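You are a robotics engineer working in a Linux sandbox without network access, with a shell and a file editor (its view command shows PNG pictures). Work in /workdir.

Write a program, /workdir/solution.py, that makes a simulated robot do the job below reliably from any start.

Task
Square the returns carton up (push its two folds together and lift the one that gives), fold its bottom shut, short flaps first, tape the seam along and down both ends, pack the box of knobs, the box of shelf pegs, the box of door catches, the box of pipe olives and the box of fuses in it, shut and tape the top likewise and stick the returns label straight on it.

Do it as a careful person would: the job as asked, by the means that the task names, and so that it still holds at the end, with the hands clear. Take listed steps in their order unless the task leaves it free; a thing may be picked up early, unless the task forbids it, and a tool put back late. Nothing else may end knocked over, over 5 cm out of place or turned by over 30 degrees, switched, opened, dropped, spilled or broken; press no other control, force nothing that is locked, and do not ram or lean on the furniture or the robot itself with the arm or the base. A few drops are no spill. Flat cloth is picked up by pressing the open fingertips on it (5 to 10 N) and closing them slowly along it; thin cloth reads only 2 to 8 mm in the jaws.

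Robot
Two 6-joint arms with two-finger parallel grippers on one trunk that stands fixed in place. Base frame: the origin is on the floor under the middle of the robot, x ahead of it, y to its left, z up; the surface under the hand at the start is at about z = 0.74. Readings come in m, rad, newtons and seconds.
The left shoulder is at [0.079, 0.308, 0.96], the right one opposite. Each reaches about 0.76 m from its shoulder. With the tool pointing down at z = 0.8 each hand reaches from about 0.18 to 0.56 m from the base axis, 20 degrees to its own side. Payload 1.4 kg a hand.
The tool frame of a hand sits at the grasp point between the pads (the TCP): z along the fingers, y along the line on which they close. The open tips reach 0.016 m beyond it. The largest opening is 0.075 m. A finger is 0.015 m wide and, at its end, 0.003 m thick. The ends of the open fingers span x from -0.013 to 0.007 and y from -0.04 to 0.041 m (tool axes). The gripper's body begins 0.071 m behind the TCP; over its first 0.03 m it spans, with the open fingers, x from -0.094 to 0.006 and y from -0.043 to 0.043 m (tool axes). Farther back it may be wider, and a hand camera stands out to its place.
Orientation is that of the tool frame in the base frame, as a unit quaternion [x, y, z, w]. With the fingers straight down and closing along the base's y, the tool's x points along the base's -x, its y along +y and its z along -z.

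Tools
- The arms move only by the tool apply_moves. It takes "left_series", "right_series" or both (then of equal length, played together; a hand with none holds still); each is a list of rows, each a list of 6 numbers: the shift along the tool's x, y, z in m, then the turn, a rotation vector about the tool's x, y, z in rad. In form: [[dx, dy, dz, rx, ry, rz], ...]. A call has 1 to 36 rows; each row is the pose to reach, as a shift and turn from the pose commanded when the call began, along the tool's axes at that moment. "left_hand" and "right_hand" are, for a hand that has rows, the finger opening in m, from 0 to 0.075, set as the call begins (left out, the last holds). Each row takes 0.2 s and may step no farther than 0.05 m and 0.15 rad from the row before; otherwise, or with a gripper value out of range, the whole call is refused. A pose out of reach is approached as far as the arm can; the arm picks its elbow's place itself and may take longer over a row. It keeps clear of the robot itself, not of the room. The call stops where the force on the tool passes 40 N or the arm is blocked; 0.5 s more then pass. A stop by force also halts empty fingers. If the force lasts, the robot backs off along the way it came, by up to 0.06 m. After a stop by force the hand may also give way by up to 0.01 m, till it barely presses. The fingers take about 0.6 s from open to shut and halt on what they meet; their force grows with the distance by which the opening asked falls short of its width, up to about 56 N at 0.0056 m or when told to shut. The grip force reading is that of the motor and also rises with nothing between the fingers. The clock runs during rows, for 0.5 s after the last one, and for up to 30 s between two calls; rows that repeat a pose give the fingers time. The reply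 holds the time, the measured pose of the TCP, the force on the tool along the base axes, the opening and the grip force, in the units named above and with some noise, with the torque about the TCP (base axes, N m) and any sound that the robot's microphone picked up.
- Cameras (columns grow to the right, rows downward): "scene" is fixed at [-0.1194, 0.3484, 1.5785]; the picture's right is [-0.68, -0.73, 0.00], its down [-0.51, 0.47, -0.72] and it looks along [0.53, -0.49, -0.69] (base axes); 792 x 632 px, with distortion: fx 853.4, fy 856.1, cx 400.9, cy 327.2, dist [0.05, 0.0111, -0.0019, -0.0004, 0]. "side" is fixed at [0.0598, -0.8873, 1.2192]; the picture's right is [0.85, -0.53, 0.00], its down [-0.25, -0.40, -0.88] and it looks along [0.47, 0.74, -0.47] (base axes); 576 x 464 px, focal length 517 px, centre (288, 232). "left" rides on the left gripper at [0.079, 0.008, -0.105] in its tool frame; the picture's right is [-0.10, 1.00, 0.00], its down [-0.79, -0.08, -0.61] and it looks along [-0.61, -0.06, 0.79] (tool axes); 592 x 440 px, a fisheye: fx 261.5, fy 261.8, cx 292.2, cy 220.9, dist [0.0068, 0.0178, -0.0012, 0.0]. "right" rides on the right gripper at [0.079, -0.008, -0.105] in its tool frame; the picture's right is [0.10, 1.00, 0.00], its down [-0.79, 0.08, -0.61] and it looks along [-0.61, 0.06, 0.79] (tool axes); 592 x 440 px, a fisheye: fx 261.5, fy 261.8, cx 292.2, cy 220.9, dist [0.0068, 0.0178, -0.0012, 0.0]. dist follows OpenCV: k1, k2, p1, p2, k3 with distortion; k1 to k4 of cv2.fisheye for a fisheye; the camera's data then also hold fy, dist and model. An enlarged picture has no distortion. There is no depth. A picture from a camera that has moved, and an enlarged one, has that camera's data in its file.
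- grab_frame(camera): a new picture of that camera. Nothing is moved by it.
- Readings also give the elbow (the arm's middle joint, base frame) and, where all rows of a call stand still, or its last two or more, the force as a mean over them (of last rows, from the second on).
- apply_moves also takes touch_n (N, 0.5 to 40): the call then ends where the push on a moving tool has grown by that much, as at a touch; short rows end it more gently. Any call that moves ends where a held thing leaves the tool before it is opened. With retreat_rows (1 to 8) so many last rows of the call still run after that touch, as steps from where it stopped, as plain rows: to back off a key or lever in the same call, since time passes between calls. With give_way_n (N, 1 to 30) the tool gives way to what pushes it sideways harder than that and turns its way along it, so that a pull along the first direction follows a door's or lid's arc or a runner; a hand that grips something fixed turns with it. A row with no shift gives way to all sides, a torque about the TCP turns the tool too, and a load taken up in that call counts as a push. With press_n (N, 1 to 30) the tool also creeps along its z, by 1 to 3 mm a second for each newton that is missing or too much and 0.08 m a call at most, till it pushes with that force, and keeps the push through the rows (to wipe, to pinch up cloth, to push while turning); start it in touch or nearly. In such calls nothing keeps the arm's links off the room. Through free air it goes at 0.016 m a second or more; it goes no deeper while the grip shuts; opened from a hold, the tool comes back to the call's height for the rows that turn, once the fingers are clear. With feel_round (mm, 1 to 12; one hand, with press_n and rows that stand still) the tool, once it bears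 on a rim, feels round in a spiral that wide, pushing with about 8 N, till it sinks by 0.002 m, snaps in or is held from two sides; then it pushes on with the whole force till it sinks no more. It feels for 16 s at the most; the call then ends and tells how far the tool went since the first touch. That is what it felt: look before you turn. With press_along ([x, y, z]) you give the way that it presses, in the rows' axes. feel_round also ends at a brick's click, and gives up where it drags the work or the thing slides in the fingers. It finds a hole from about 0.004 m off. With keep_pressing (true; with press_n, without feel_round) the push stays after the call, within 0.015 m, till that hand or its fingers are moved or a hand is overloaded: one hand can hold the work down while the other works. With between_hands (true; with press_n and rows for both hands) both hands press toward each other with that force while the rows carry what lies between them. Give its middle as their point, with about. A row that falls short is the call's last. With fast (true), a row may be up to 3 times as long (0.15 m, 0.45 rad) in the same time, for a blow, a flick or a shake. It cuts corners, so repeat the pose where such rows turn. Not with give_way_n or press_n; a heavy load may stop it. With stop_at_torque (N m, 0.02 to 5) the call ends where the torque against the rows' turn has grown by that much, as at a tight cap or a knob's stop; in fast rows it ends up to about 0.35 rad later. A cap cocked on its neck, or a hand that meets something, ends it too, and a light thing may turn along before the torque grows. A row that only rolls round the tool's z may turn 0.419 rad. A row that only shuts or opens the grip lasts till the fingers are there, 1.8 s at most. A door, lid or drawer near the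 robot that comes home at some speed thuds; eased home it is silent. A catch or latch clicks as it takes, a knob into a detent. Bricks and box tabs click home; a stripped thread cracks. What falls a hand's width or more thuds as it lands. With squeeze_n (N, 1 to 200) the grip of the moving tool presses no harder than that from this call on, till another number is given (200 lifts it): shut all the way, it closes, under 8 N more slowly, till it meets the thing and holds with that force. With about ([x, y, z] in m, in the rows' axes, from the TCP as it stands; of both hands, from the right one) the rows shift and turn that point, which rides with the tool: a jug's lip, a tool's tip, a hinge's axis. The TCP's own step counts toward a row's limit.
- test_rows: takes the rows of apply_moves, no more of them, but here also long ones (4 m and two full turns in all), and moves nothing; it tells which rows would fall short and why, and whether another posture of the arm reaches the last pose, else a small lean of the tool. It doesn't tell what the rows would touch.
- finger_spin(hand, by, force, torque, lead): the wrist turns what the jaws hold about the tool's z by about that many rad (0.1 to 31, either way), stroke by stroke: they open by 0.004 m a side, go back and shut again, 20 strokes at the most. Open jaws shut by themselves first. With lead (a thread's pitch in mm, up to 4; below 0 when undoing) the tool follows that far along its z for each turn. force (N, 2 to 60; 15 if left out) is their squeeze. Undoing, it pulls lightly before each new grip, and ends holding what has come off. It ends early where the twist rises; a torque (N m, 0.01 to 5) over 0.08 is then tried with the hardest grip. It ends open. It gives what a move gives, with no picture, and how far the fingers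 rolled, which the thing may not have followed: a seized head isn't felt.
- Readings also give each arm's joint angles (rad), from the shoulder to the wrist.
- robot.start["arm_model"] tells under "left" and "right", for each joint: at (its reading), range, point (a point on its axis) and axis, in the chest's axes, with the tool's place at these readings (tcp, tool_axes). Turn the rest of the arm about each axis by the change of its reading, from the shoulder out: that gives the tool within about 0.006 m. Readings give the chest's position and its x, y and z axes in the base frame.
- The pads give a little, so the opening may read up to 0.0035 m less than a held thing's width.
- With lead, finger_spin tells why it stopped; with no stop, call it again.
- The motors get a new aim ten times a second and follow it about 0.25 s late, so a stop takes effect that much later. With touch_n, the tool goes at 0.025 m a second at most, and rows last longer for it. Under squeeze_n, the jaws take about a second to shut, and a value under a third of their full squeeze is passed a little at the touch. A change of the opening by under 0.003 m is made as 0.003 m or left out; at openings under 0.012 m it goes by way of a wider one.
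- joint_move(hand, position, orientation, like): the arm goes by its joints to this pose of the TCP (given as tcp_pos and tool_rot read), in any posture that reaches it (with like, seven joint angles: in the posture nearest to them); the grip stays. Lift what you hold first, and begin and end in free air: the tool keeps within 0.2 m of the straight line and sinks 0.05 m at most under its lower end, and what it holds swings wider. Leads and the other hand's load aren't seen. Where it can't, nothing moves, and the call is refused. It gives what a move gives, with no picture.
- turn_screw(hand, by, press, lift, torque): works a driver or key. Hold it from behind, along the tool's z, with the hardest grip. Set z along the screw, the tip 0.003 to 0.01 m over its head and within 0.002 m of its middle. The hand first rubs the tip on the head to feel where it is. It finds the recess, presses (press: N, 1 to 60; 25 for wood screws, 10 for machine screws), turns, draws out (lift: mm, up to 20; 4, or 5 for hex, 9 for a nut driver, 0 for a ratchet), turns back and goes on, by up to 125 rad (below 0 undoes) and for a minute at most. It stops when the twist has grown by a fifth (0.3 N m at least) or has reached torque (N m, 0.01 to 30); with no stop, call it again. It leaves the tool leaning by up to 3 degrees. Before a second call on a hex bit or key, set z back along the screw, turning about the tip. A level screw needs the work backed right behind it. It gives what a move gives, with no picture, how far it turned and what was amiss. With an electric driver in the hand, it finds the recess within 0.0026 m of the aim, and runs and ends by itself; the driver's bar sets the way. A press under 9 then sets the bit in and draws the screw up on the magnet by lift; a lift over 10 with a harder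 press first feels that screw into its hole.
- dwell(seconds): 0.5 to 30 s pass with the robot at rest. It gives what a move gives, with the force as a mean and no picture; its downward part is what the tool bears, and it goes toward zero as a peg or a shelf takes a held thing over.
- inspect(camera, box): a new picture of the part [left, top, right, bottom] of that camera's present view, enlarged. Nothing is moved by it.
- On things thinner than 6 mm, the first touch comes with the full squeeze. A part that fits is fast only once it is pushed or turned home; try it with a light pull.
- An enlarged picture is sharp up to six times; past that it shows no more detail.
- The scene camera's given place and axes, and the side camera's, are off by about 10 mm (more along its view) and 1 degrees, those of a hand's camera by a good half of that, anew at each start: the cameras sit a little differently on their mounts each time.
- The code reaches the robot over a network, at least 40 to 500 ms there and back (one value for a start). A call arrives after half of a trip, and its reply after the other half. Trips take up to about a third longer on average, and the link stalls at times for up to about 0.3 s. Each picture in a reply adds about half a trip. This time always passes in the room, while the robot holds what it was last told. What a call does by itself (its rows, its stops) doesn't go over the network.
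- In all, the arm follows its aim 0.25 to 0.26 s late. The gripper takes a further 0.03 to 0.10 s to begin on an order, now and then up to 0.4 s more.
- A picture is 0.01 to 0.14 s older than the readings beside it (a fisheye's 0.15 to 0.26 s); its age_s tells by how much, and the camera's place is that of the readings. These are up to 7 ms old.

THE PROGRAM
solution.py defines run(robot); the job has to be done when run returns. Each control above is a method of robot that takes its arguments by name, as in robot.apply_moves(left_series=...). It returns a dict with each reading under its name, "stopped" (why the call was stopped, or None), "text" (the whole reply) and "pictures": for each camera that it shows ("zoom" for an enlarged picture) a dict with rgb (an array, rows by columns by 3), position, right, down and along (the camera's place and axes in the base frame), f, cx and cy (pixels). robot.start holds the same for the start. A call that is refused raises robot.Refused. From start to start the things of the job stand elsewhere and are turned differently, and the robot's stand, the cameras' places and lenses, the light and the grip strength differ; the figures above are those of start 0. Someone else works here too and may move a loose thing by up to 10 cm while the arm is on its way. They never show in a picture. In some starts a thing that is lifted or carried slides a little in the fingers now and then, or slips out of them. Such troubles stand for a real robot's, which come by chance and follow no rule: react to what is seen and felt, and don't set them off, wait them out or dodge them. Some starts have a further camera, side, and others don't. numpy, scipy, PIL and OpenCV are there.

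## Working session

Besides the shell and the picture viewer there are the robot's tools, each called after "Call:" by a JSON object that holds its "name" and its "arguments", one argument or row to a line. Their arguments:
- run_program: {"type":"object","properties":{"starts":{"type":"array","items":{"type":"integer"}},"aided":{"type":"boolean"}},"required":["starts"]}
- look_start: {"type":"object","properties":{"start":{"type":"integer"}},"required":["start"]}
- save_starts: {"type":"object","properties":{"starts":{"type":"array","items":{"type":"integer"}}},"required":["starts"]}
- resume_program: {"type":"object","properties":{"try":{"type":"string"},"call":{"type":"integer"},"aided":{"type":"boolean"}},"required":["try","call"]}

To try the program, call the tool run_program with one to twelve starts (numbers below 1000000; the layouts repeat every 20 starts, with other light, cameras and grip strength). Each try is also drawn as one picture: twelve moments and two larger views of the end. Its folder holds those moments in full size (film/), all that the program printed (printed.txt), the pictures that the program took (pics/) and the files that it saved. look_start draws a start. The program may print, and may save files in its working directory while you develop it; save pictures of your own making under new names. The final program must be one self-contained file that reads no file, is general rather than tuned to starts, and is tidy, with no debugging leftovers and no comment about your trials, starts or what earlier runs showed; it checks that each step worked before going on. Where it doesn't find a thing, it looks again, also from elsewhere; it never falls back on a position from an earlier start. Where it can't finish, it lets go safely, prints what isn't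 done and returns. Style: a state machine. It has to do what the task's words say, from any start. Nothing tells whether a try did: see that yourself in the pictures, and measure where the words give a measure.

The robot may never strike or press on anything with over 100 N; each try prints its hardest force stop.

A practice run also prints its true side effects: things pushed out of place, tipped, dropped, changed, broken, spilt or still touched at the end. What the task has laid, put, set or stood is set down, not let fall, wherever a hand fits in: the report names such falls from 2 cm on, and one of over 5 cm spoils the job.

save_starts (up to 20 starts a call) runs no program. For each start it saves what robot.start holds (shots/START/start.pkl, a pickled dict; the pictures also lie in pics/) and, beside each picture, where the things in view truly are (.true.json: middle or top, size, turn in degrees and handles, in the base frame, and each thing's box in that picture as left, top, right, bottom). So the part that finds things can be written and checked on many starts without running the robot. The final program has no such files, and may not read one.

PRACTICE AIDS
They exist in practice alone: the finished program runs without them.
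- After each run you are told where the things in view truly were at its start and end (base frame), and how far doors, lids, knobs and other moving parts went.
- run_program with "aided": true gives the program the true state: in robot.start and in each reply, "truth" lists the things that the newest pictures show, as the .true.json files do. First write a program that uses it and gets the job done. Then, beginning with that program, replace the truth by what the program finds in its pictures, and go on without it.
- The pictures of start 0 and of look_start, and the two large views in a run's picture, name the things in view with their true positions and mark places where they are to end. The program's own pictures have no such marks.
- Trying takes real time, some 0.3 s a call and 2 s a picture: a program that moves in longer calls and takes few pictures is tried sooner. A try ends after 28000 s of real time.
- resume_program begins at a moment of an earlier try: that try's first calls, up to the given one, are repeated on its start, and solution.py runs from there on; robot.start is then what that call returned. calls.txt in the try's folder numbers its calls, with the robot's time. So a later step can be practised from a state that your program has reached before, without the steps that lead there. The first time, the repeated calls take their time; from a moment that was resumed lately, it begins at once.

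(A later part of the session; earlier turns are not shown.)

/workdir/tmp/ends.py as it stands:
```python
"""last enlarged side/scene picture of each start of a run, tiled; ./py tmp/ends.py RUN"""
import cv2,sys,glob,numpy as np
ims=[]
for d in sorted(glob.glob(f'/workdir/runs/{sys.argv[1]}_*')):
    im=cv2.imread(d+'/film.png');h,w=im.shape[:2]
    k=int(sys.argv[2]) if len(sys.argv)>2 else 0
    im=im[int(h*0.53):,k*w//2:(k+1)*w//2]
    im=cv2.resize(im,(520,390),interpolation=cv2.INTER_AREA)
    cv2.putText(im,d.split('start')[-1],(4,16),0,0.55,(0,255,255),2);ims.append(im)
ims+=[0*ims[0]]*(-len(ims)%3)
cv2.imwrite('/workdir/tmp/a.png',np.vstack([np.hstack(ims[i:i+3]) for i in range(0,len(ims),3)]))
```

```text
truly, at the start (base frame, m): returns carton middle [0.461, -0.215, 0.742], turned -65.0 degrees; box of knobs middle [0.468, 0.015, 0.758], turned 83.0 degrees; returns carton inside top [0.421, -0.234, 0.828], turned -65.0 degrees; box of shelf pegs middle [0.454, 0.145, 0.755], turned 133.0 degrees; box of door catches middle [0.374, 0.012, 0.757], turned -123.0 degrees; box of pipe olives middle [0.744, -0.113, 0.756], turned 114.0 degrees; box of fuses middle [0.617, -0.077, 0.754], turned -147.0 degrees; returns label middle [0.597, 0.097, 0.815], turned -79.0 degrees; returns carton left bottom flap middle [0.365, -0.221, 0.749], turned to 0.0 degrees (shut 90.0, open 0.0); returns carton front bottom flap middle [0.376, -0.255, 0.742], turned to 0.0 degrees (shut 90.0, open 0.0); returns carton left wall middle [0.446, -0.183, 0.749], turned to 2.0 degrees (shut 90.0, open 0.0); returns carton back bottom flap middle [0.449, -0.408, 0.752], turned to 0.0 degrees (shut 90.0, open 0.0); returns carton left top flap middle [0.527, -0.144, 0.749], turned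 to 0.0 degrees (shut 90.0, open 0.0); returns carton front top flap middle [0.546, -0.174, 0.742], turned to 0.0 degrees (shut 90.0, open 0.0); returns carton back wall middle [0.534, -0.368, 0.752], turned to 178.0 degrees (shut 90.0, open 0.0); returns carton right bottom flap middle [0.468, -0.438, 0.745], turned to -0.0 degrees (shut 90.0, open 0.0)
truly, at the end (base frame, m): returns carton middle [0.527, -0.101, 0.792], turned -52.0 degrees; box of knobs middle [0.498, -0.121, 0.765], turned -51.0 degrees; returns carton inside top [0.459, -0.155, 0.748], turned -52.0 degrees; box of shelf pegs middle [0.457, -0.154, 0.76], turned 127.0 degrees; box of door catches middle [0.414, -0.189, 0.764], turned 128.0 degrees; box of pipe olives middle [0.494, -0.127, 0.799], turned -51.0 degrees; box of fuses middle [0.421, -0.182, 0.795], turned -51.0 degrees; returns label middle [0.493, -0.123, 0.845], turned -143.0 degrees; returns carton back top flap middle [0.424, -0.182, 0.843], turned to 90.2 degrees (shut 90.0, open 0.0); returns carton right top flap middle [0.507, -0.217, 0.839], turned to 90.0 degrees (shut 90.0, open 0.0); returns carton front top flap middle [0.493, -0.128, 0.843], turned to 90.3 degrees (shut 90.0, open 0.0); returns carton left top flap middle [0.41, -0.093, 0.839], turned to 90.0 degrees (shut 90.0, open 0.0); returns carton back wall middle [0.39, -0.208, 0.792], turned to 90.2 degrees (shut 90.0, open 0.0); returns carton right wall middle [0.534, -0.251, 0.792], turned to 89.8 degrees (shut 90.0, open 0.0); returns carton back bottom flap middle [0.424, -0.182, 0.742], turned to 90.0 degrees (shut 90.0, open 0.0); returns carton right bottom flap middle [0.507, -0.217, 0.745], turned to 89.7 degrees (shut 90.0, open 0.0)
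truly, parts that move: returns carton left bottom flap turns from 90 (shut) to 0 (open) degrees: 0 at the start, -0.5 to 147.7 on the way, 89.7 at the end; returns carton front bottom flap turns from 90 (shut) to 0 (open) degrees: 0 at the start, -2.8 to 90.3 on the way, 90 at the end; returns carton left wall turns from 90 (shut) to 0 (open) degrees: 2 at the start, 2 to 135 on the way, 89.8 at the end; returns carton back bottom flap turns from 90 (shut) to 0 (open) degrees: 0 at the start, -2.2 to 90.3 on the way, 90 at the end; returns carton left top flap turns from 90 (shut) to 0 (open) degrees: 0 at the start, 0 to 144.9 on the way, 90 at the end; returns carton front top flap turns from 90 (shut) to 0 (open) degrees: 0 at the start, -1.6 to 90.3 on the way, 90.3 at the end; returns carton back wall turns from 90 (shut) to 0 (open) degrees: 178 at the start, 45 to 178 on the way, 90.2 at the end; returns carton right bottom flap turns from 90 (shut) to 0 (open) degrees: -0 at the start, -0.7 to 151 on the way, 89.7 at the end
While trying to pack the boxes: the shelf pegs isn't where it was thought to be.
The carton is packed, taped and labelled.

start 589: the program ran to its end; ended at 1049 s after 966 calls; force stops 0; side effects: none; picture: runs/097_start589/film.png
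truly, at the start (base frame, m): returns carton middle [0.443, -0.173, 0.742], turned -94.0 degrees; box of knobs middle [0.452, 0.019, 0.758], turned 102.0 degrees; returns carton inside top [0.398, -0.17, 0.828], turned -94.0 degrees; box of shelf pegs middle [0.37, 0.151, 0.755], turned 1.0 degrees; box of door catches middle [0.395, 0.24, 0.757], turned 126.0 degrees; box of pipe olives middle [0.707, -0.035, 0.756], turned 94.0 degrees; box of fuses middle [0.623, 0.043, 0.754], turned -170.0 degrees; returns label middle [0.567, 0.215, 0.815], turned -95.0 degrees; returns carton front bottom flap middle [0.349, -0.166, 0.742], turned to 0.0 degrees (shut 90.0, open 0.0); returns carton left bottom flap middle [0.356, -0.132, 0.749], turned to 0.0 degrees (shut 90.0, open 0.0); returns carton left wall middle [0.445, -0.138, 0.749], turned to 2.0 degrees (shut 90.0, open 0.0); returns carton back bottom flap middle [0.337, -0.336, 0.752], turned to 0.0 degrees (shut 90.0, open 0.0); returns carton back wall middle [0.431, -0.343, 0.752], turned to 178.0 degrees (shut 90.0, open 0.0); returns carton right bottom flap middle [0.338, -0.371, 0.745], turned to -0.0 degrees (shut 90.0, open 0.0); returns carton front top flap middle [0.536, -0.18, 0.742], turned to 0.0 degrees (shut 90.0, open 0.0); returns carton right wall middle [0.428, -0.378, 0.745], turned to 2.0 degrees (shut 90.0, open 0.0)
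truly, at the end (base frame, m): returns carton middle [0.539, -0.1, 0.792], turned -48.0 degrees; box of knobs middle [0.515, -0.126, 0.765], turned -48.0 degrees; returns carton inside top [0.474, -0.158, 0.748], turned -48.0 degrees; box of shelf pegs middle [0.473, -0.158, 0.76], turned -48.0 degrees; box of door catches middle [0.433, -0.199, 0.764], turned 132.0 degrees; box of pipe olives middle [0.509, -0.131, 0.799], turned -48.0 degrees; box of fuses middle [0.439, -0.19, 0.795], turned 132.0 degrees; returns label middle [0.505, -0.13, 0.845], turned -138.0 degrees; returns carton back top flap middle [0.443, -0.189, 0.843], turned to 90.6 degrees (shut 90.0, open 0.0); returns carton front top flap middle [0.507, -0.129, 0.843], turned to 90.5 degrees (shut 90.0, open 0.0); returns carton left top flap middle [0.422, -0.1, 0.836], turned to 94.5 degrees (shut 90.0, open 0.0); returns carton right top flap middle [0.527, -0.218, 0.834], turned to 97.4 degrees (shut 90.0, open 0.0); returns carton back wall middle [0.41, -0.217, 0.792], turned to 90.6 degrees (shut 90.0, open 0.0); returns carton left wall middle [0.393, -0.068, 0.792], turned to 89.4 degrees (shut 90.0, open 0.0); returns carton right wall middle [0.556, -0.25, 0.792], turned to 89.4 degrees (shut 90.0, open 0.0); returns carton back bottom flap middle [0.443, -0.189, 0.742], turned to 90.0 degrees (shut 90.0, open 0.0)
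truly, parts that move: returns carton front bottom flap turns from 90 (shut) to 0 (open) degrees: 0 at the start, -5.6 to 90.3 on the way, 90 at the end; returns carton left bottom flap turns from 90 (shut) to 0 (open) degrees: 0 at the start, 0 to 148.7 on the way, 89.7 at the end; returns carton left wall turns from 90 (shut) to 0 (open) degrees: 2 at the start, 2 to 135 on the way, 89.4 at the end; returns carton back bottom flap turns from 90 (shut) to 0 (open) degrees: 0 at the start, -5.2 to 90.3 on the way, 90 at the end; returns carton back wall turns from 90 (shut) to 0 (open) degrees: 178 at the start, 45 to 178 on the way, 90.6 at the end; returns carton right bottom flap turns from 90 (shut) to 0 (open) degrees: -0 at the start, -0 to 153.2 on the way, 89.7 at the end; returns carton front top flap turns from 90 (shut) to 0 (open) degrees: 0 at the start, -1.8 to 90.5 on the way, 90.5 at the end; returns carton right wall turns from 90 (shut) to 0 (open) degrees: 2 at the start, 2 to 135 on the way, 89.4 at the end
The carton is packed, taped and labelled.

start 592: the program ran to its end; ended at 1234 s after 1050 calls; force stops 0; side effects: none; picture: runs/097_start592/film.png
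truly, at the start (base frame, m): returns carton middle [0.483, -0.29, 0.742], turned -94.0 degrees; box of knobs middle [0.518, -0.107, 0.758], turned 167.0 degrees; returns carton inside top [0.438, -0.287, 0.828], turned -94.0 degrees; box of shelf pegs middle [0.39, 0.078, 0.755], turned 121.0 degrees; box of door catches middle [0.533, -0.005, 0.757], turned -25.0 degrees; box of pipe olives middle [0.422, -0.016, 0.756], turned -56.0 degrees; box of fuses middle [0.711, -0.163, 0.754], turned -100.0 degrees; returns label middle [0.658, 0.033, 0.815], turned -68.0 degrees; returns carton left bottom flap middle [0.395, -0.249, 0.749], turned to 0.0 degrees (shut 90.0, open 0.0); returns carton front bottom flap middle [0.389, -0.284, 0.742], turned to 0.0 degrees (shut 90.0, open 0.0); returns carton left wall middle [0.485, -0.255, 0.749], turned to 2.0 degrees (shut 90.0, open 0.0); returns carton back bottom flap middle [0.378, -0.453, 0.752], turned to 0.0 degrees (shut 90.0, open 0.0); returns carton right bottom flap middle [0.38, -0.488, 0.745], turned to -0.0 degrees (shut 90.0, open 0.0); returns carton back wall middle [0.472, -0.459, 0.752], turned to 178.0 degrees (shut 90.0, open 0.0); returns carton left top flap middle [0.575, -0.261, 0.749], turned to 0.0 degrees (shut 90.0, open 0.0); returns carton front top flap middle [0.577, -0.296, 0.742], turned to 0.0 degrees (shut 90.0, open 0.0)
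truly, at the end (base frame, m): returns carton middle [0.539, -0.101, 0.792], turned -49.0 degrees; returns label middle [0.509, -0.126, 0.845], turned -142.0 degrees; returns carton back top flap middle [0.441, -0.188, 0.843], turned to 90.2 degrees (shut 90.0, open 0.0); returns carton right top flap middle [0.525, -0.218, 0.839], turned to 90.0 degrees (shut 90.0, open 0.0); returns carton front top flap middle [0.506, -0.129, 0.843], turned to 90.3 degrees (shut 90.0, open 0.0); returns carton left top flap middle [0.422, -0.099, 0.839], turned to 90.0 degrees (shut 90.0, open 0.0); returns carton back wall middle [0.409, -0.216, 0.792], turned to 90.6 degrees (shut 90.0, open 0.0); returns carton left wall middle [0.394, -0.067, 0.792], turned to 89.4 degrees (shut 90.0, open 0.0); returns carton right wall middle [0.554, -0.251, 0.792], turned to 89.4 degrees (shut 90.0, open 0.0); label feeder middle [0.682, 0.043, 0.777], turned -68.0 degrees
truly, parts that move: returns carton left bottom flap turns from 90 (shut) to 0 (open) degrees: 0 at the start, 0 to 148.6 on the way, 89.7 at the end; returns carton front bottom flap turns from 90 (shut) to 0 (open) degrees: 0 at the start, -4.5 to 90.3 on the way, 90 at the end; returns carton left wall turns from 90 (shut) to 0 (open) degrees: 2 at the start, 2 to 135 on the way, 89.4 at the end; returns carton back bottom flap turns from 90 (shut) to 0 (open) degrees: 0 at the start, -5.7 to 90.3 on the way, 90 at the end; returns carton right bottom flap turns from 90 (shut) to 0 (open) degrees: -0 at the start, -0.6 to 144.5 on the way, 89.7 at the end; returns carton back wall turns from 90 (shut) to 0 (open) degrees: 178 at the start, 45 to 178 on the way, 90.6 at the end; returns carton left top flap turns from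 90 (shut) to 0 (open) degrees: 0 at the start, 0 to 143 on the way, 90 at the end; returns carton front top flap turns from 90 (shut) to 0 (open) degrees: 0 at the start, -1.6 to 90.3 on the way, 90.3 at the end
The carton is packed, taped and labelled.

start 597: the program ran to its end; ended at 1083 s after 891 calls; force stops 0; side effects: none; picture: runs/097_start597/film.png
truly, at the start (base frame, m): returns carton middle [0.447, -0.21, 0.742], turned -112.0 degrees; box of knobs middle [0.358, -0.005, 0.758], turned 20.0 degrees; returns carton inside top [0.405, -0.193, 0.828], turned -112.0 degrees; box of shelf pegs middle [0.379, 0.255, 0.755], turned 99.0 degrees; box of door catches middle [0.392, 0.149, 0.757], turned 47.0 degrees; box of pipe olives middle [0.539, 0.011, 0.756], turned -6.0 degrees; box of fuses middle [0.666, 0.023, 0.754], turned -21.0 degrees; returns label middle [0.53, 0.148, 0.815], turned -66.0 degrees; returns carton front bottom flap middle [0.36, -0.175, 0.742], turned to 0.0 degrees (shut 90.0, open 0.0); returns carton left bottom flap middle [0.377, -0.144, 0.749], turned to 0.0 degrees (shut 90.0, open 0.0); returns carton left wall middle [0.46, -0.178, 0.749], turned to 2.0 degrees (shut 90.0, open 0.0); returns carton back bottom flap middle [0.295, -0.332, 0.752], turned to 0.0 degrees (shut 90.0, open 0.0); returns carton back wall middle [0.382, -0.367, 0.752], turned to 178.0 degrees (shut 90.0, open 0.0); returns carton right bottom flap middle [0.285, -0.366, 0.745], turned to -0.0 degrees (shut 90.0, open 0.0); returns carton left top flap middle [0.543, -0.212, 0.749], turned to 0.0 degrees (shut 90.0, open 0.0); returns carton front top flap middle [0.533, -0.246, 0.742], turned to 0.0 degrees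 (shut 90.0, open 0.0)
truly, at the end (base frame, m): returns carton middle [0.536, -0.1, 0.792], turned -49.0 degrees; box of knobs middle [0.509, -0.123, 0.765], turned -47.0 degrees; box of shelf pegs middle [0.473, -0.159, 0.758], turned 132.0 degrees; box of door catches middle [0.43, -0.196, 0.764], turned 133.0 degrees; box of pipe olives middle [0.505, -0.131, 0.799], turned 133.0 degrees; box of fuses middle [0.436, -0.19, 0.795], turned -47.0 degrees; returns label middle [0.438, -0.19, 0.845], turned -138.0 degrees; returns carton back top flap middle [0.44, -0.188, 0.843], turned to 90.2 degrees (shut 90.0, open 0.0); returns carton front top flap middle [0.504, -0.129, 0.843], turned to 90.2 degrees (shut 90.0, open 0.0); returns carton left top flap middle [0.42, -0.099, 0.839], turned to 90.0 degrees (shut 90.0, open 0.0); returns carton right top flap middle [0.523, -0.218, 0.839], turned to 90.0 degrees (shut 90.0, open 0.0); returns carton back wall middle [0.407, -0.216, 0.792], turned to 90.7 degrees (shut 90.0, open 0.0); returns carton left wall middle [0.391, -0.067, 0.792], turned to 89.3 degrees (shut 90.0, open 0.0); returns carton right wall middle [0.552, -0.25, 0.792], turned to 89.3 degrees (shut 90.0, open 0.0); returns carton back bottom flap middle [0.44, -0.188, 0.742], turned to 90.0 degrees (shut 90.0, open 0.0); returns carton left bottom flap middle [0.42, -0.099, 0.745], turned to 89.7 degrees (shut 90.0, open 0.0)
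truly, parts that move: returns carton front bottom flap turns from 90 (shut) to 0 (open) degrees: 0 at the start, -5.6 to 90.4 on the way, 90 at the end; returns carton left bottom flap turns from 90 (shut) to 0 (open) degrees: 0 at the start, -0.1 to 152.9 on the way, 89.7 at the end; returns carton left wall turns from 90 (shut) to 0 (open) degrees: 2 at the start, 2 to 135 on the way, 89.3 at the end; returns carton back bottom flap turns from 90 (shut) to 0 (open) degrees: 0 at the start, -5.3 to 90.4 on the way, 90 at the end; returns carton back wall turns from 90 (shut) to 0 (open) degrees: 178 at the start, 45 to 178 on the way, 90.7 at the end; returns carton right bottom flap turns from 90 (shut) to 0 (open) degrees: -0 at the start, -0.5 to 156.4 on the way, 89.7 at the end; returns carton left top flap turns from 90 (shut) to 0 (open) degrees: 0 at the start, -0.2 to 148.6 on the way, 90 at the end; returns carton front top flap turns from 90 (shut) to 0 (open) degrees: 0 at the start, -1.6 to 90.3 on the way, 90.2 at the end
The carton is packed, taped and labelled.
```

```bash
cd /workdir; cmp solution.py bak/solution_096.py && echo same; ./py tmp/ends.py 097; cp tmp/a.png tmp/e.png; ./py tmp/tapes.py 097 0 0 12; cp tmp/a.png tmp/t0.png; ./py tmp/tapes.py 097 1 0 12 >/dev/null; cp tmp/a.png tmp/t1.png
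```

```text
same
572 [467, 981]
573 [431, 976]
574 [428, 967]
575 [357, 773]
576 [387, 820]
577 [411, 910]
578 [418, 958]
579 [402, 913]
586 [403, 831]
589 [435, 896]
592 [456, 932]
597 [387, 839]
```

View /workdir/tmp/e.png

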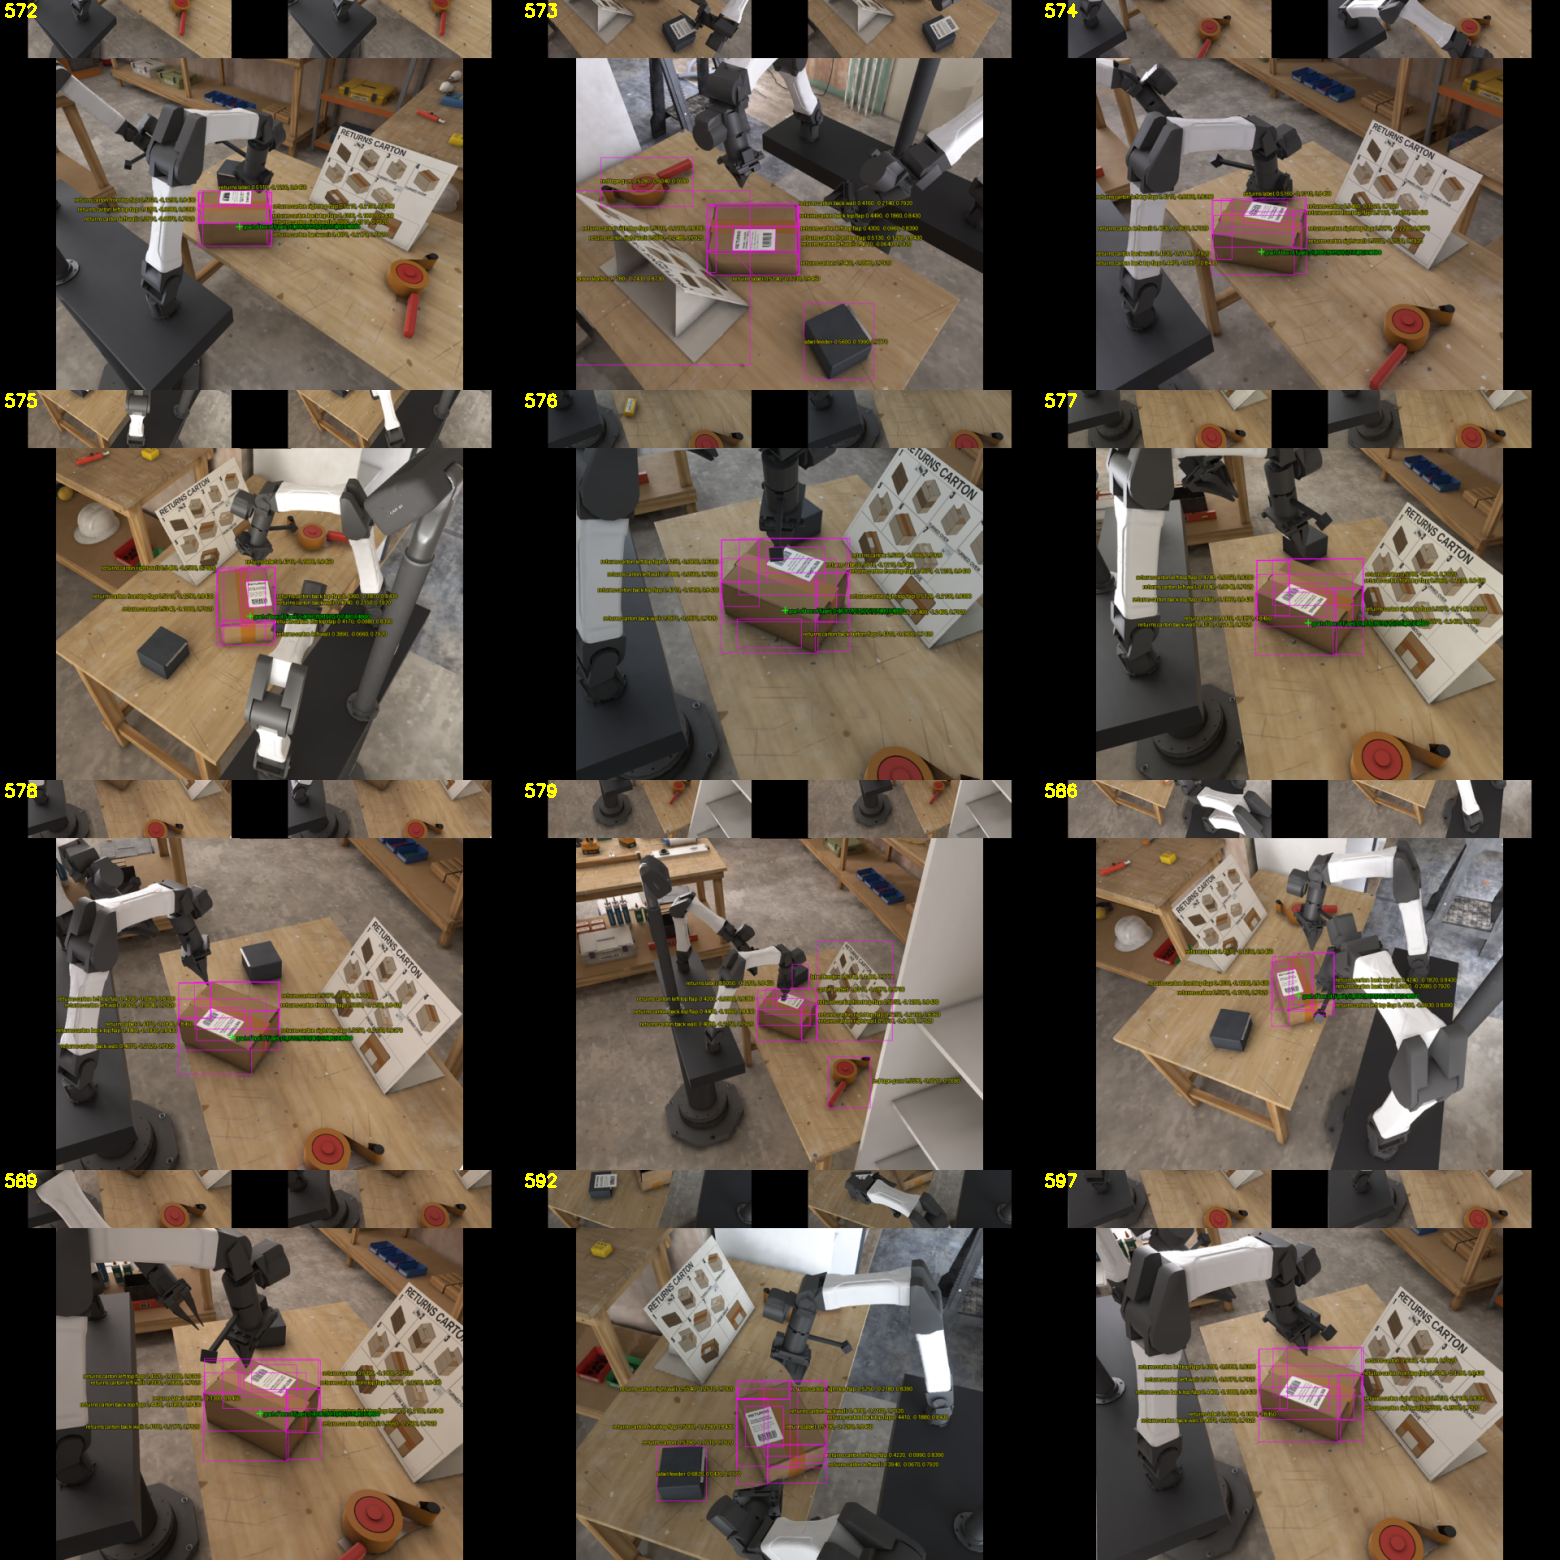

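View /workdir/tmp/t0.png

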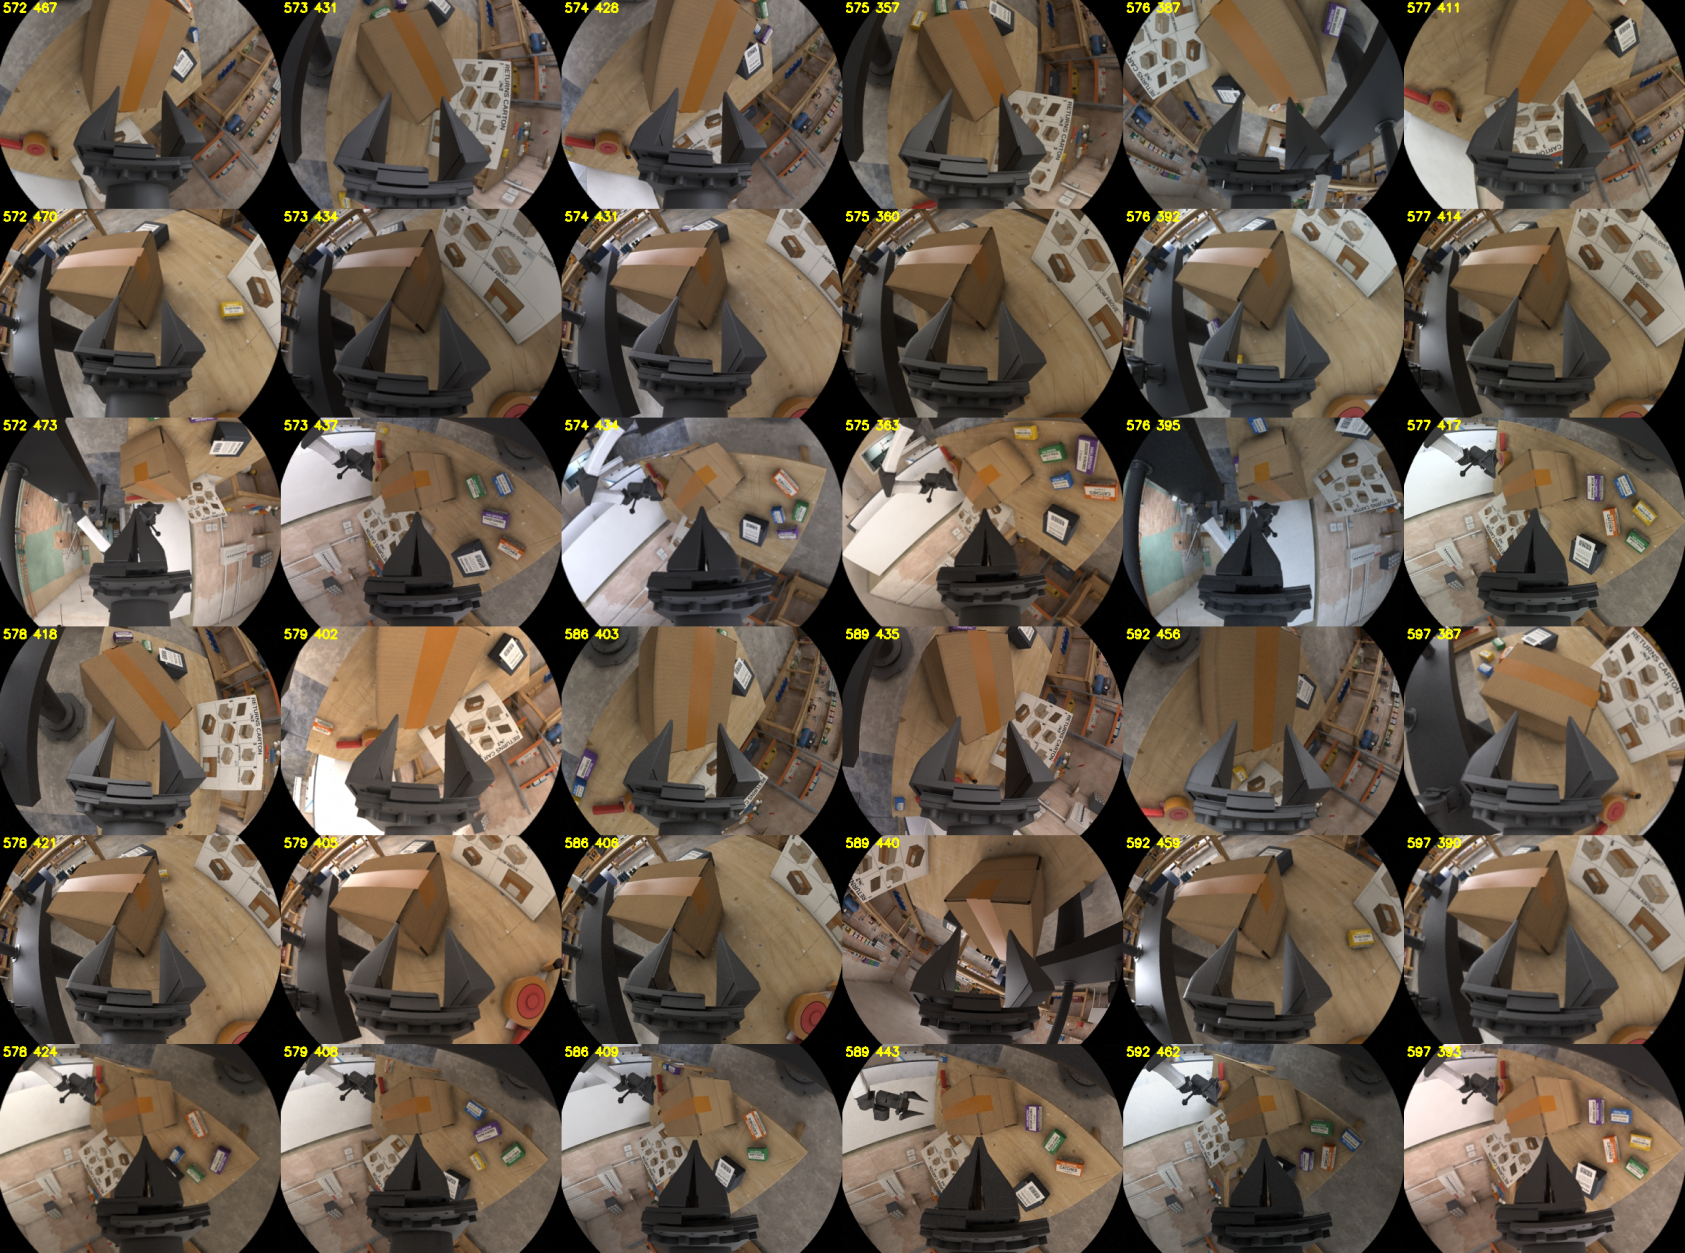

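View /workdir/tmp/t1.png

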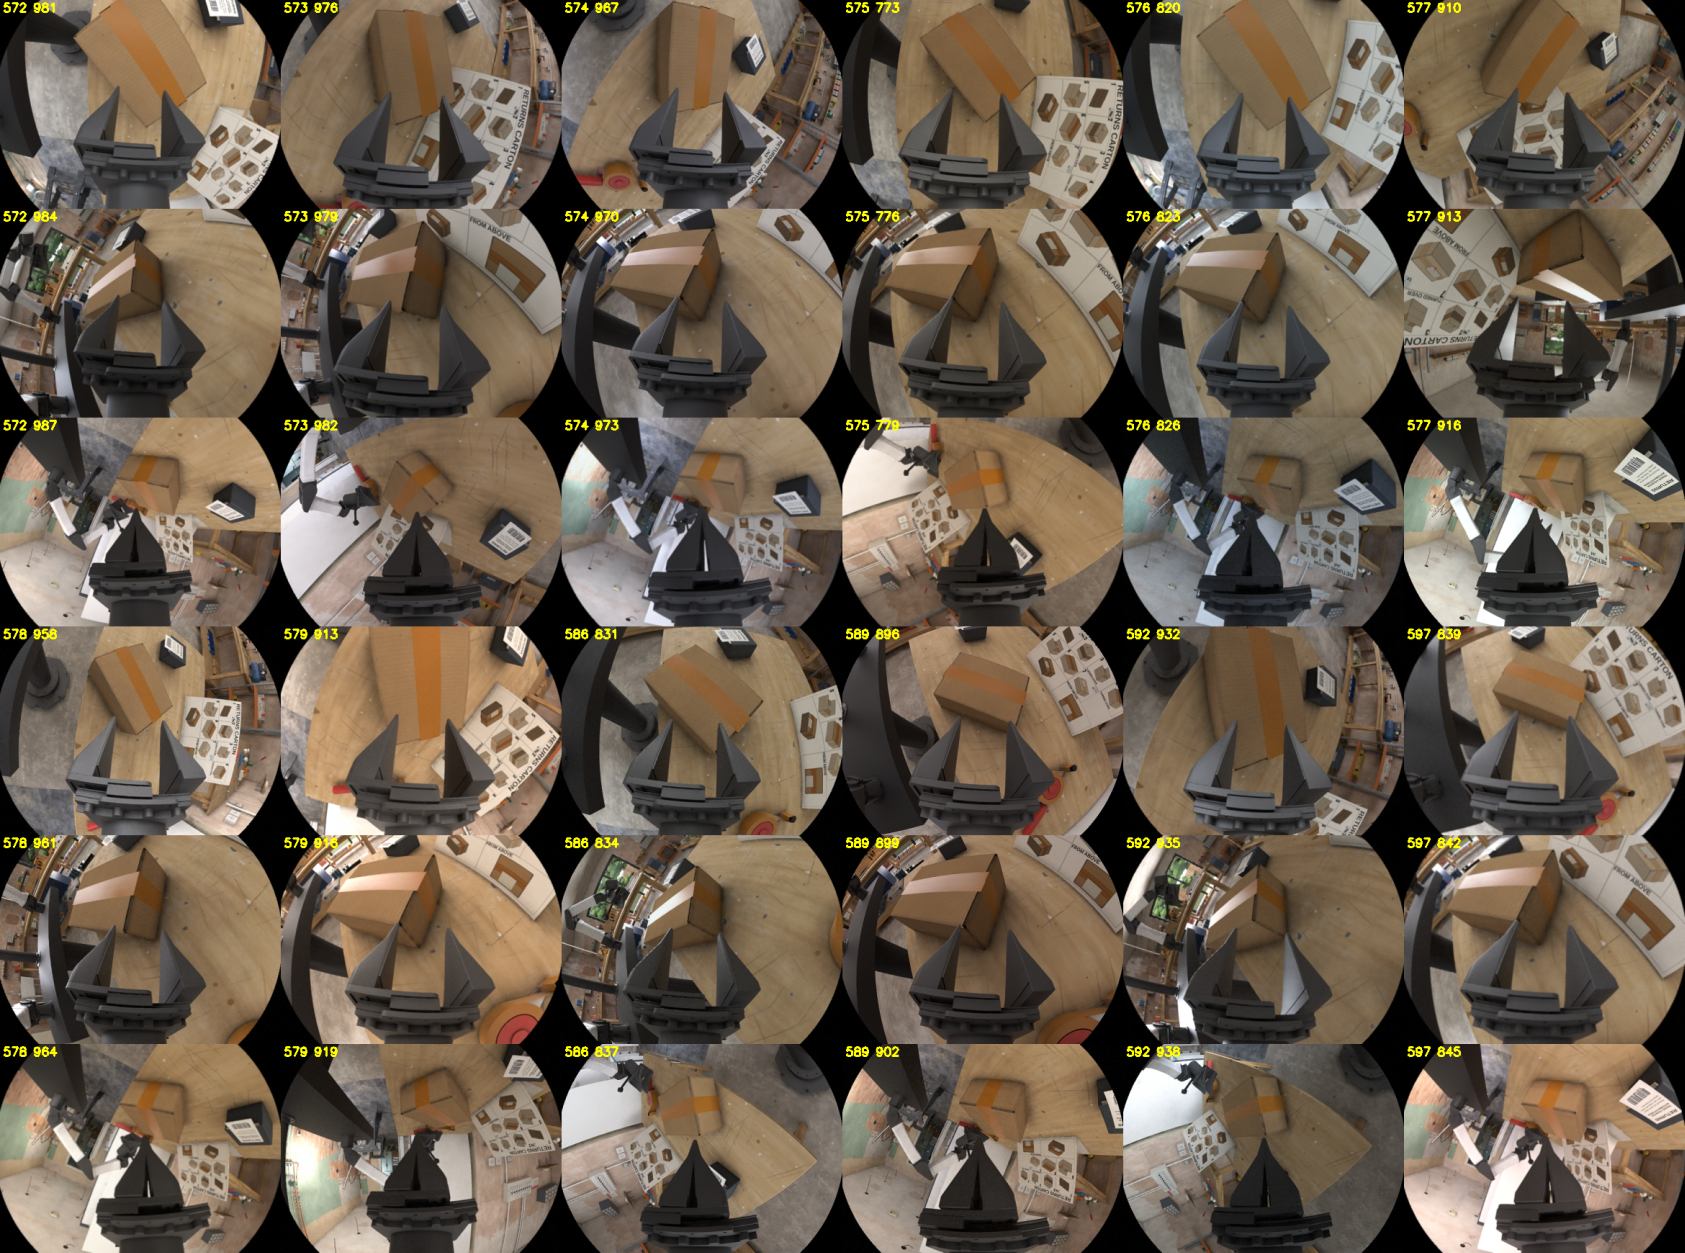

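```bash
cd /workdir; grep -n "^import\|^from" solution.py; grep -n "#" solution.py | grep -v -- "-----" | cut -c1-150; grep -niE "\b(trial run|run [0-9]+|start [0-9]+|todo|debug|truth|aided)\b|open\(|imread|imwrite|np\.load|pickle" solution.py; echo; for r in 096_start560 096_start566 097_start579 097_start573; do echo "== $r"; grep -n -i "left the tool\|blocked" runs/$r/calls.txt | cut -c1-200; done; head -3 runs/096_start560/calls.txt; ls runs/096_start560 runs/096_start560/film
```

```text
5:import contextlib
6:import enum
7:import math
9:import cv2
10:import numpy as np
11:from scipy import ndimage
12:from scipy.linalg import block_diag
13:from scipy.spatial.transform import Rotation
21:# Geometry. A pose is a 4x4 matrix in the base frame. Most functions also take arrays of their arguments.
178:# The arms' kinematics. Joints: yaw, shoulder, elbow, wrist pitch, wrist yaw, roll,
179:# counted alike for both arms.
314:# Keeping clear. The arms are chains of balls, the things in the room are blocks.
429:# Moving the arms.
731:# The things of the job. Colours are ranges of brightness, hue (degrees) and strength; see class View.
794:# The tape gun's frame: origin in the roller's middle, x from the handle to the roller, y toward the roll,
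795:# z up when it lies on its side plate.
881:# The carton's frame: origin in the middle between its walls, x along the long walls, z along the tube.
882:# Sides 0 to 3 face +x, +y, -x and -y. Ends are 1 (toward +z) and -1. A flap's angle is 0 when it
883:# stands straight and a right angle when it is shut.
1045:# Pictures, and the outlines of things in them.
1304:# Knowing where things are. One Kalman filter holds the errors of both arms and of the fixed cameras,
1305:# and the carton, which is what they are measured by.
1507:# What all steps share: looking, making way, picking up and putting down.
1850:# The survey: the flat carton shows the arms' errors, then everything else is found.
1972:# The small boxes: out of the way first, into the carton later.
1977:# Three boxes go side by side and two on top of them, all in the middle of the carton, where the short
1978:# flaps don't reach. For each: its place across the carton, the box under it, and the hand's lean off the wall.
2251:# Making up the carton: squaring it, standing it on end, folding its flaps and turning it over.
2852:# Taping. The right hand draws the gun over the carton from its +x end to its -x end, the handle leading,
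2853:# while the left hand holds the flaps and the carton down.
3309:# The label. The left hand carries it by its free end, the right fingertip presses it on.
3312:LABEL_STYLES = choices(rad([12, 16, 20, 25]), rad(np.arange(-50, 41, 10)), (1, -1), (1, -1))  # pitch, skew, face, flap
3433:# The job.

== 096_start560
== 096_start566
== 097_start579
== 097_start573
1 0.1 s grab_frame
2 1.3 s test_rows
3 4.7 s apply_moves
runs/096_start560:
calls.txt
film
film.png
pics
printed.txt
solution.py

runs/096_start560/film:
00_0s.png
01_48s.png
02_83s.png
03_143s.png
04_202s.png
05_314s.png
06_435s.png
07_621s.png
08_728s.png
09_897s.png
10_1056s.png
11_1237s.png
```

```bash
cd /workdir; cat > tmp/slips.py <<'EOF'
import cv2,glob,os,numpy as np
rows=[]
for r in ("096_start560","096_start566","097_start579"):
    d='/workdir/runs/'+r
    L=[l.split() for l in open(d+'/calls.txt') if l[0].isdigit()]
    stops=[int(l[0]) for l in L if l[3]=='joint_move']; print(r,stops)
    calls=[int(l[0]) for l in L if l[3] in('grab_frame','inspect')]
    fs=sorted(glob.glob(d+'/pics/*.png'),key=lambda f:int(os.path.basename(f).split('_')[0]))[-len(calls):]
    hand=[(c,f) for c,f in zip(calls,fs) if 'right' in os.path.basename(f)]
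    pick=[x for x in hand if x[0]<stops[0]][-1:]+[x for x in hand if x[0]>stops[0]][:2]
    ims=[]
    for c,f in pick:
        im=cv2.resize(cv2.imread(f),(500,372),interpolation=cv2.INTER_AREA); cv2.putText(im,f'{r[-3:]} call {c} (stop {stops[0]})',(4,18),0,0.6,(0,255,255),2); ims.append(im)
    rows.append(np.hstack(ims))
cv2.imwrite('/workdir/tmp/a.png',np.vstack(rows))
EOF
./py tmp/slips.py; cmp solution.py runs/097_start597/solution.py && cmp solution.py runs/096_start560/solution.py && echo "file on disk = file tried"
```

```text
096_start560 [502, 503, 765, 766]
096_start566 [344, 345]
097_start579 [668, 669, 768, 769]
file on disk = file tried
```

View /workdir/tmp/a.png

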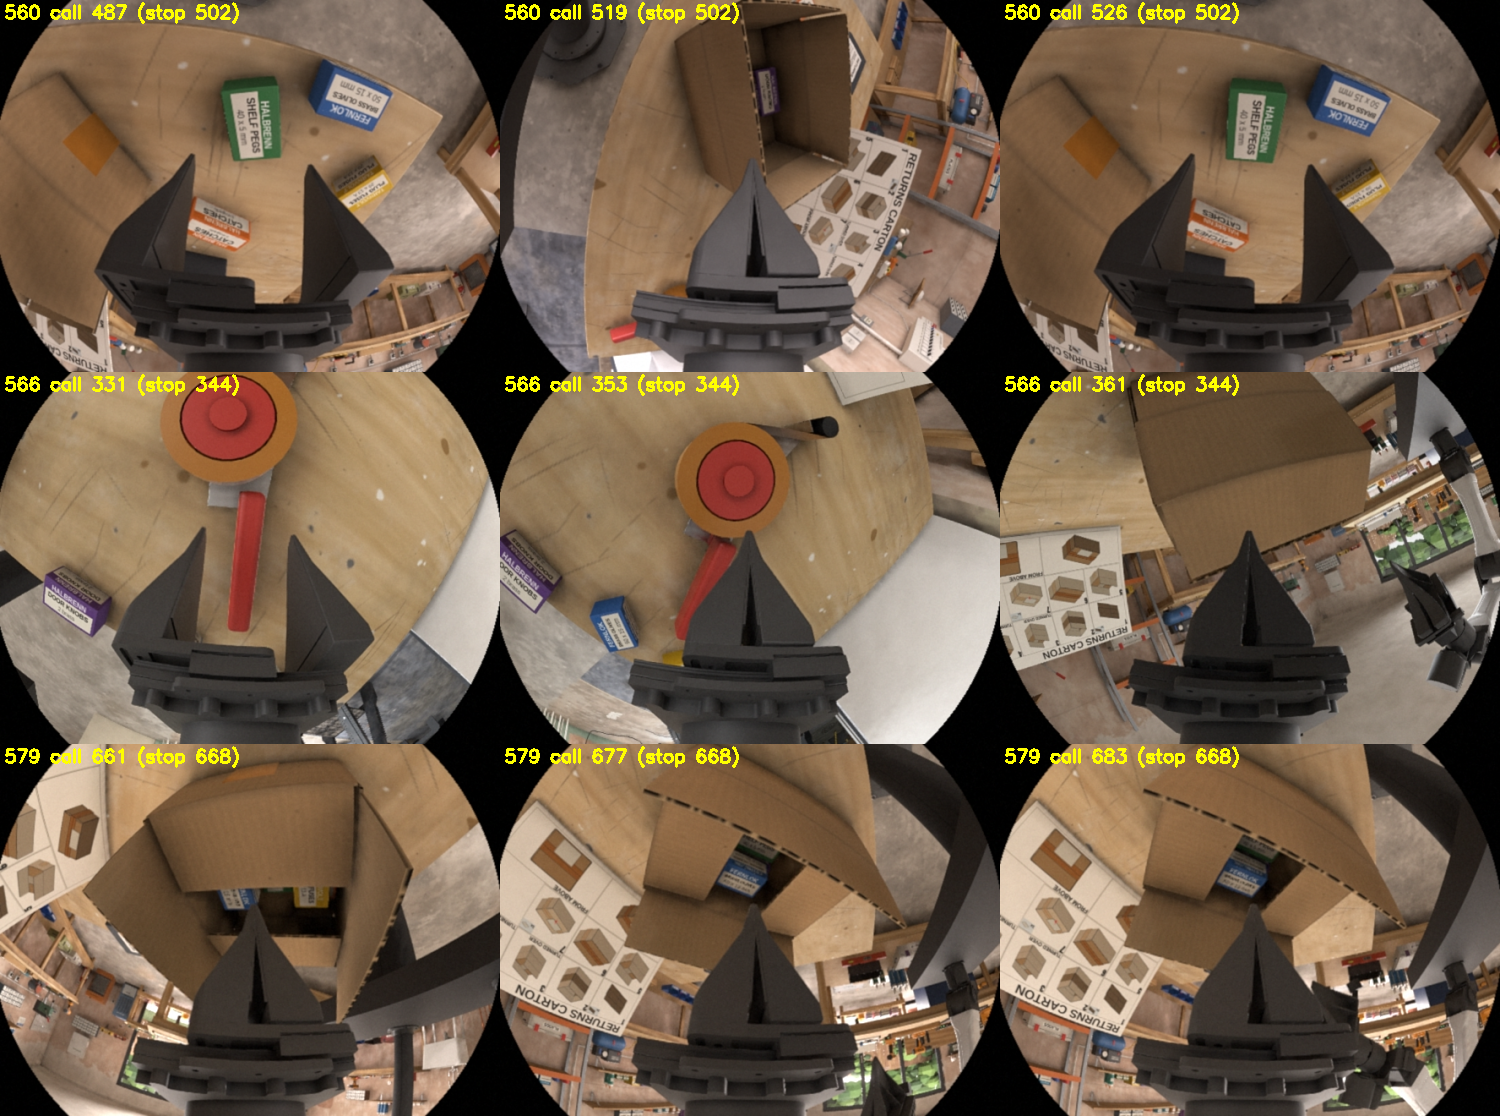

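```bash
cd /workdir; for d in runs/096_* runs/097_*; do echo "${d: -3} stops: $(awk '$4=="joint_move"{printf "%s ",$1}' $d/calls.txt) | printed troubles: $(grep -c '^While' $d/printed.txt)"; done; grep -n "Blocked" solution.py; sed -i 's/for r in (.*/for r in ("097_start579",):/; s/stops\[0\]/stops[2]/g' tmp/slips.py; ./py tmp/slips.py
```

```text
560 stops: 502 503 765 766  | printed troubles: 1
561 stops:  | printed troubles: 0
562 stops:  | printed troubles: 1
563 stops: 720 721  | printed troubles: 0
564 stops: 421 422 690 691  | printed troubles: 1
565 stops:  | printed troubles: 1
566 stops: 344 345  | printed troubles: 1
567 stops: 682 683  | printed troubles: 0
568 stops:  | printed troubles: 0
569 stops: 100 101 729 730  | printed troubles: 2
570 stops: 656 657  | printed troubles: 0
571 stops:  | printed troubles: 0
572 stops: 792 793  | printed troubles: 0
573 stops: 238 239 677 678 700 701 830 831 833 834 836 837 839 840 844 845  | printed troubles: 5
574 stops: 759 760  | printed troubles: 1
575 stops:  | printed troubles: 0
576 stops:  | printed troubles: 1
577 stops: 222 223 726 727  | printed troubles: 0
578 stops: 770 771  | printed troubles: 0
579 stops: 668 669 768 769  | printed troubles: 1
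586 stops:  | printed troubles: 1
589 stops:  | printed troubles: 0
592 stops:  | printed troubles: 0
597 stops:  | printed troubles: 0
440:class Blocked(Trouble):
625:        raise (Slipped if "left the tool" in why else Blocked if "blocked" in why else Trouble)(why.split(";")[0])
2707:        with contextlib.suppress(Blocked):
097_start579 [668, 669, 768, 769]
```

View /workdir/tmp/a.png

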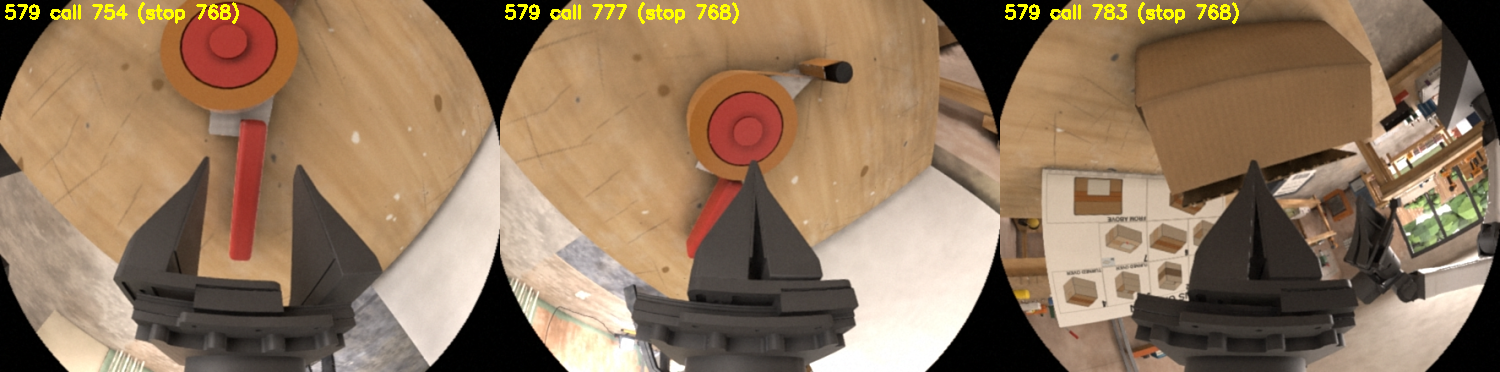

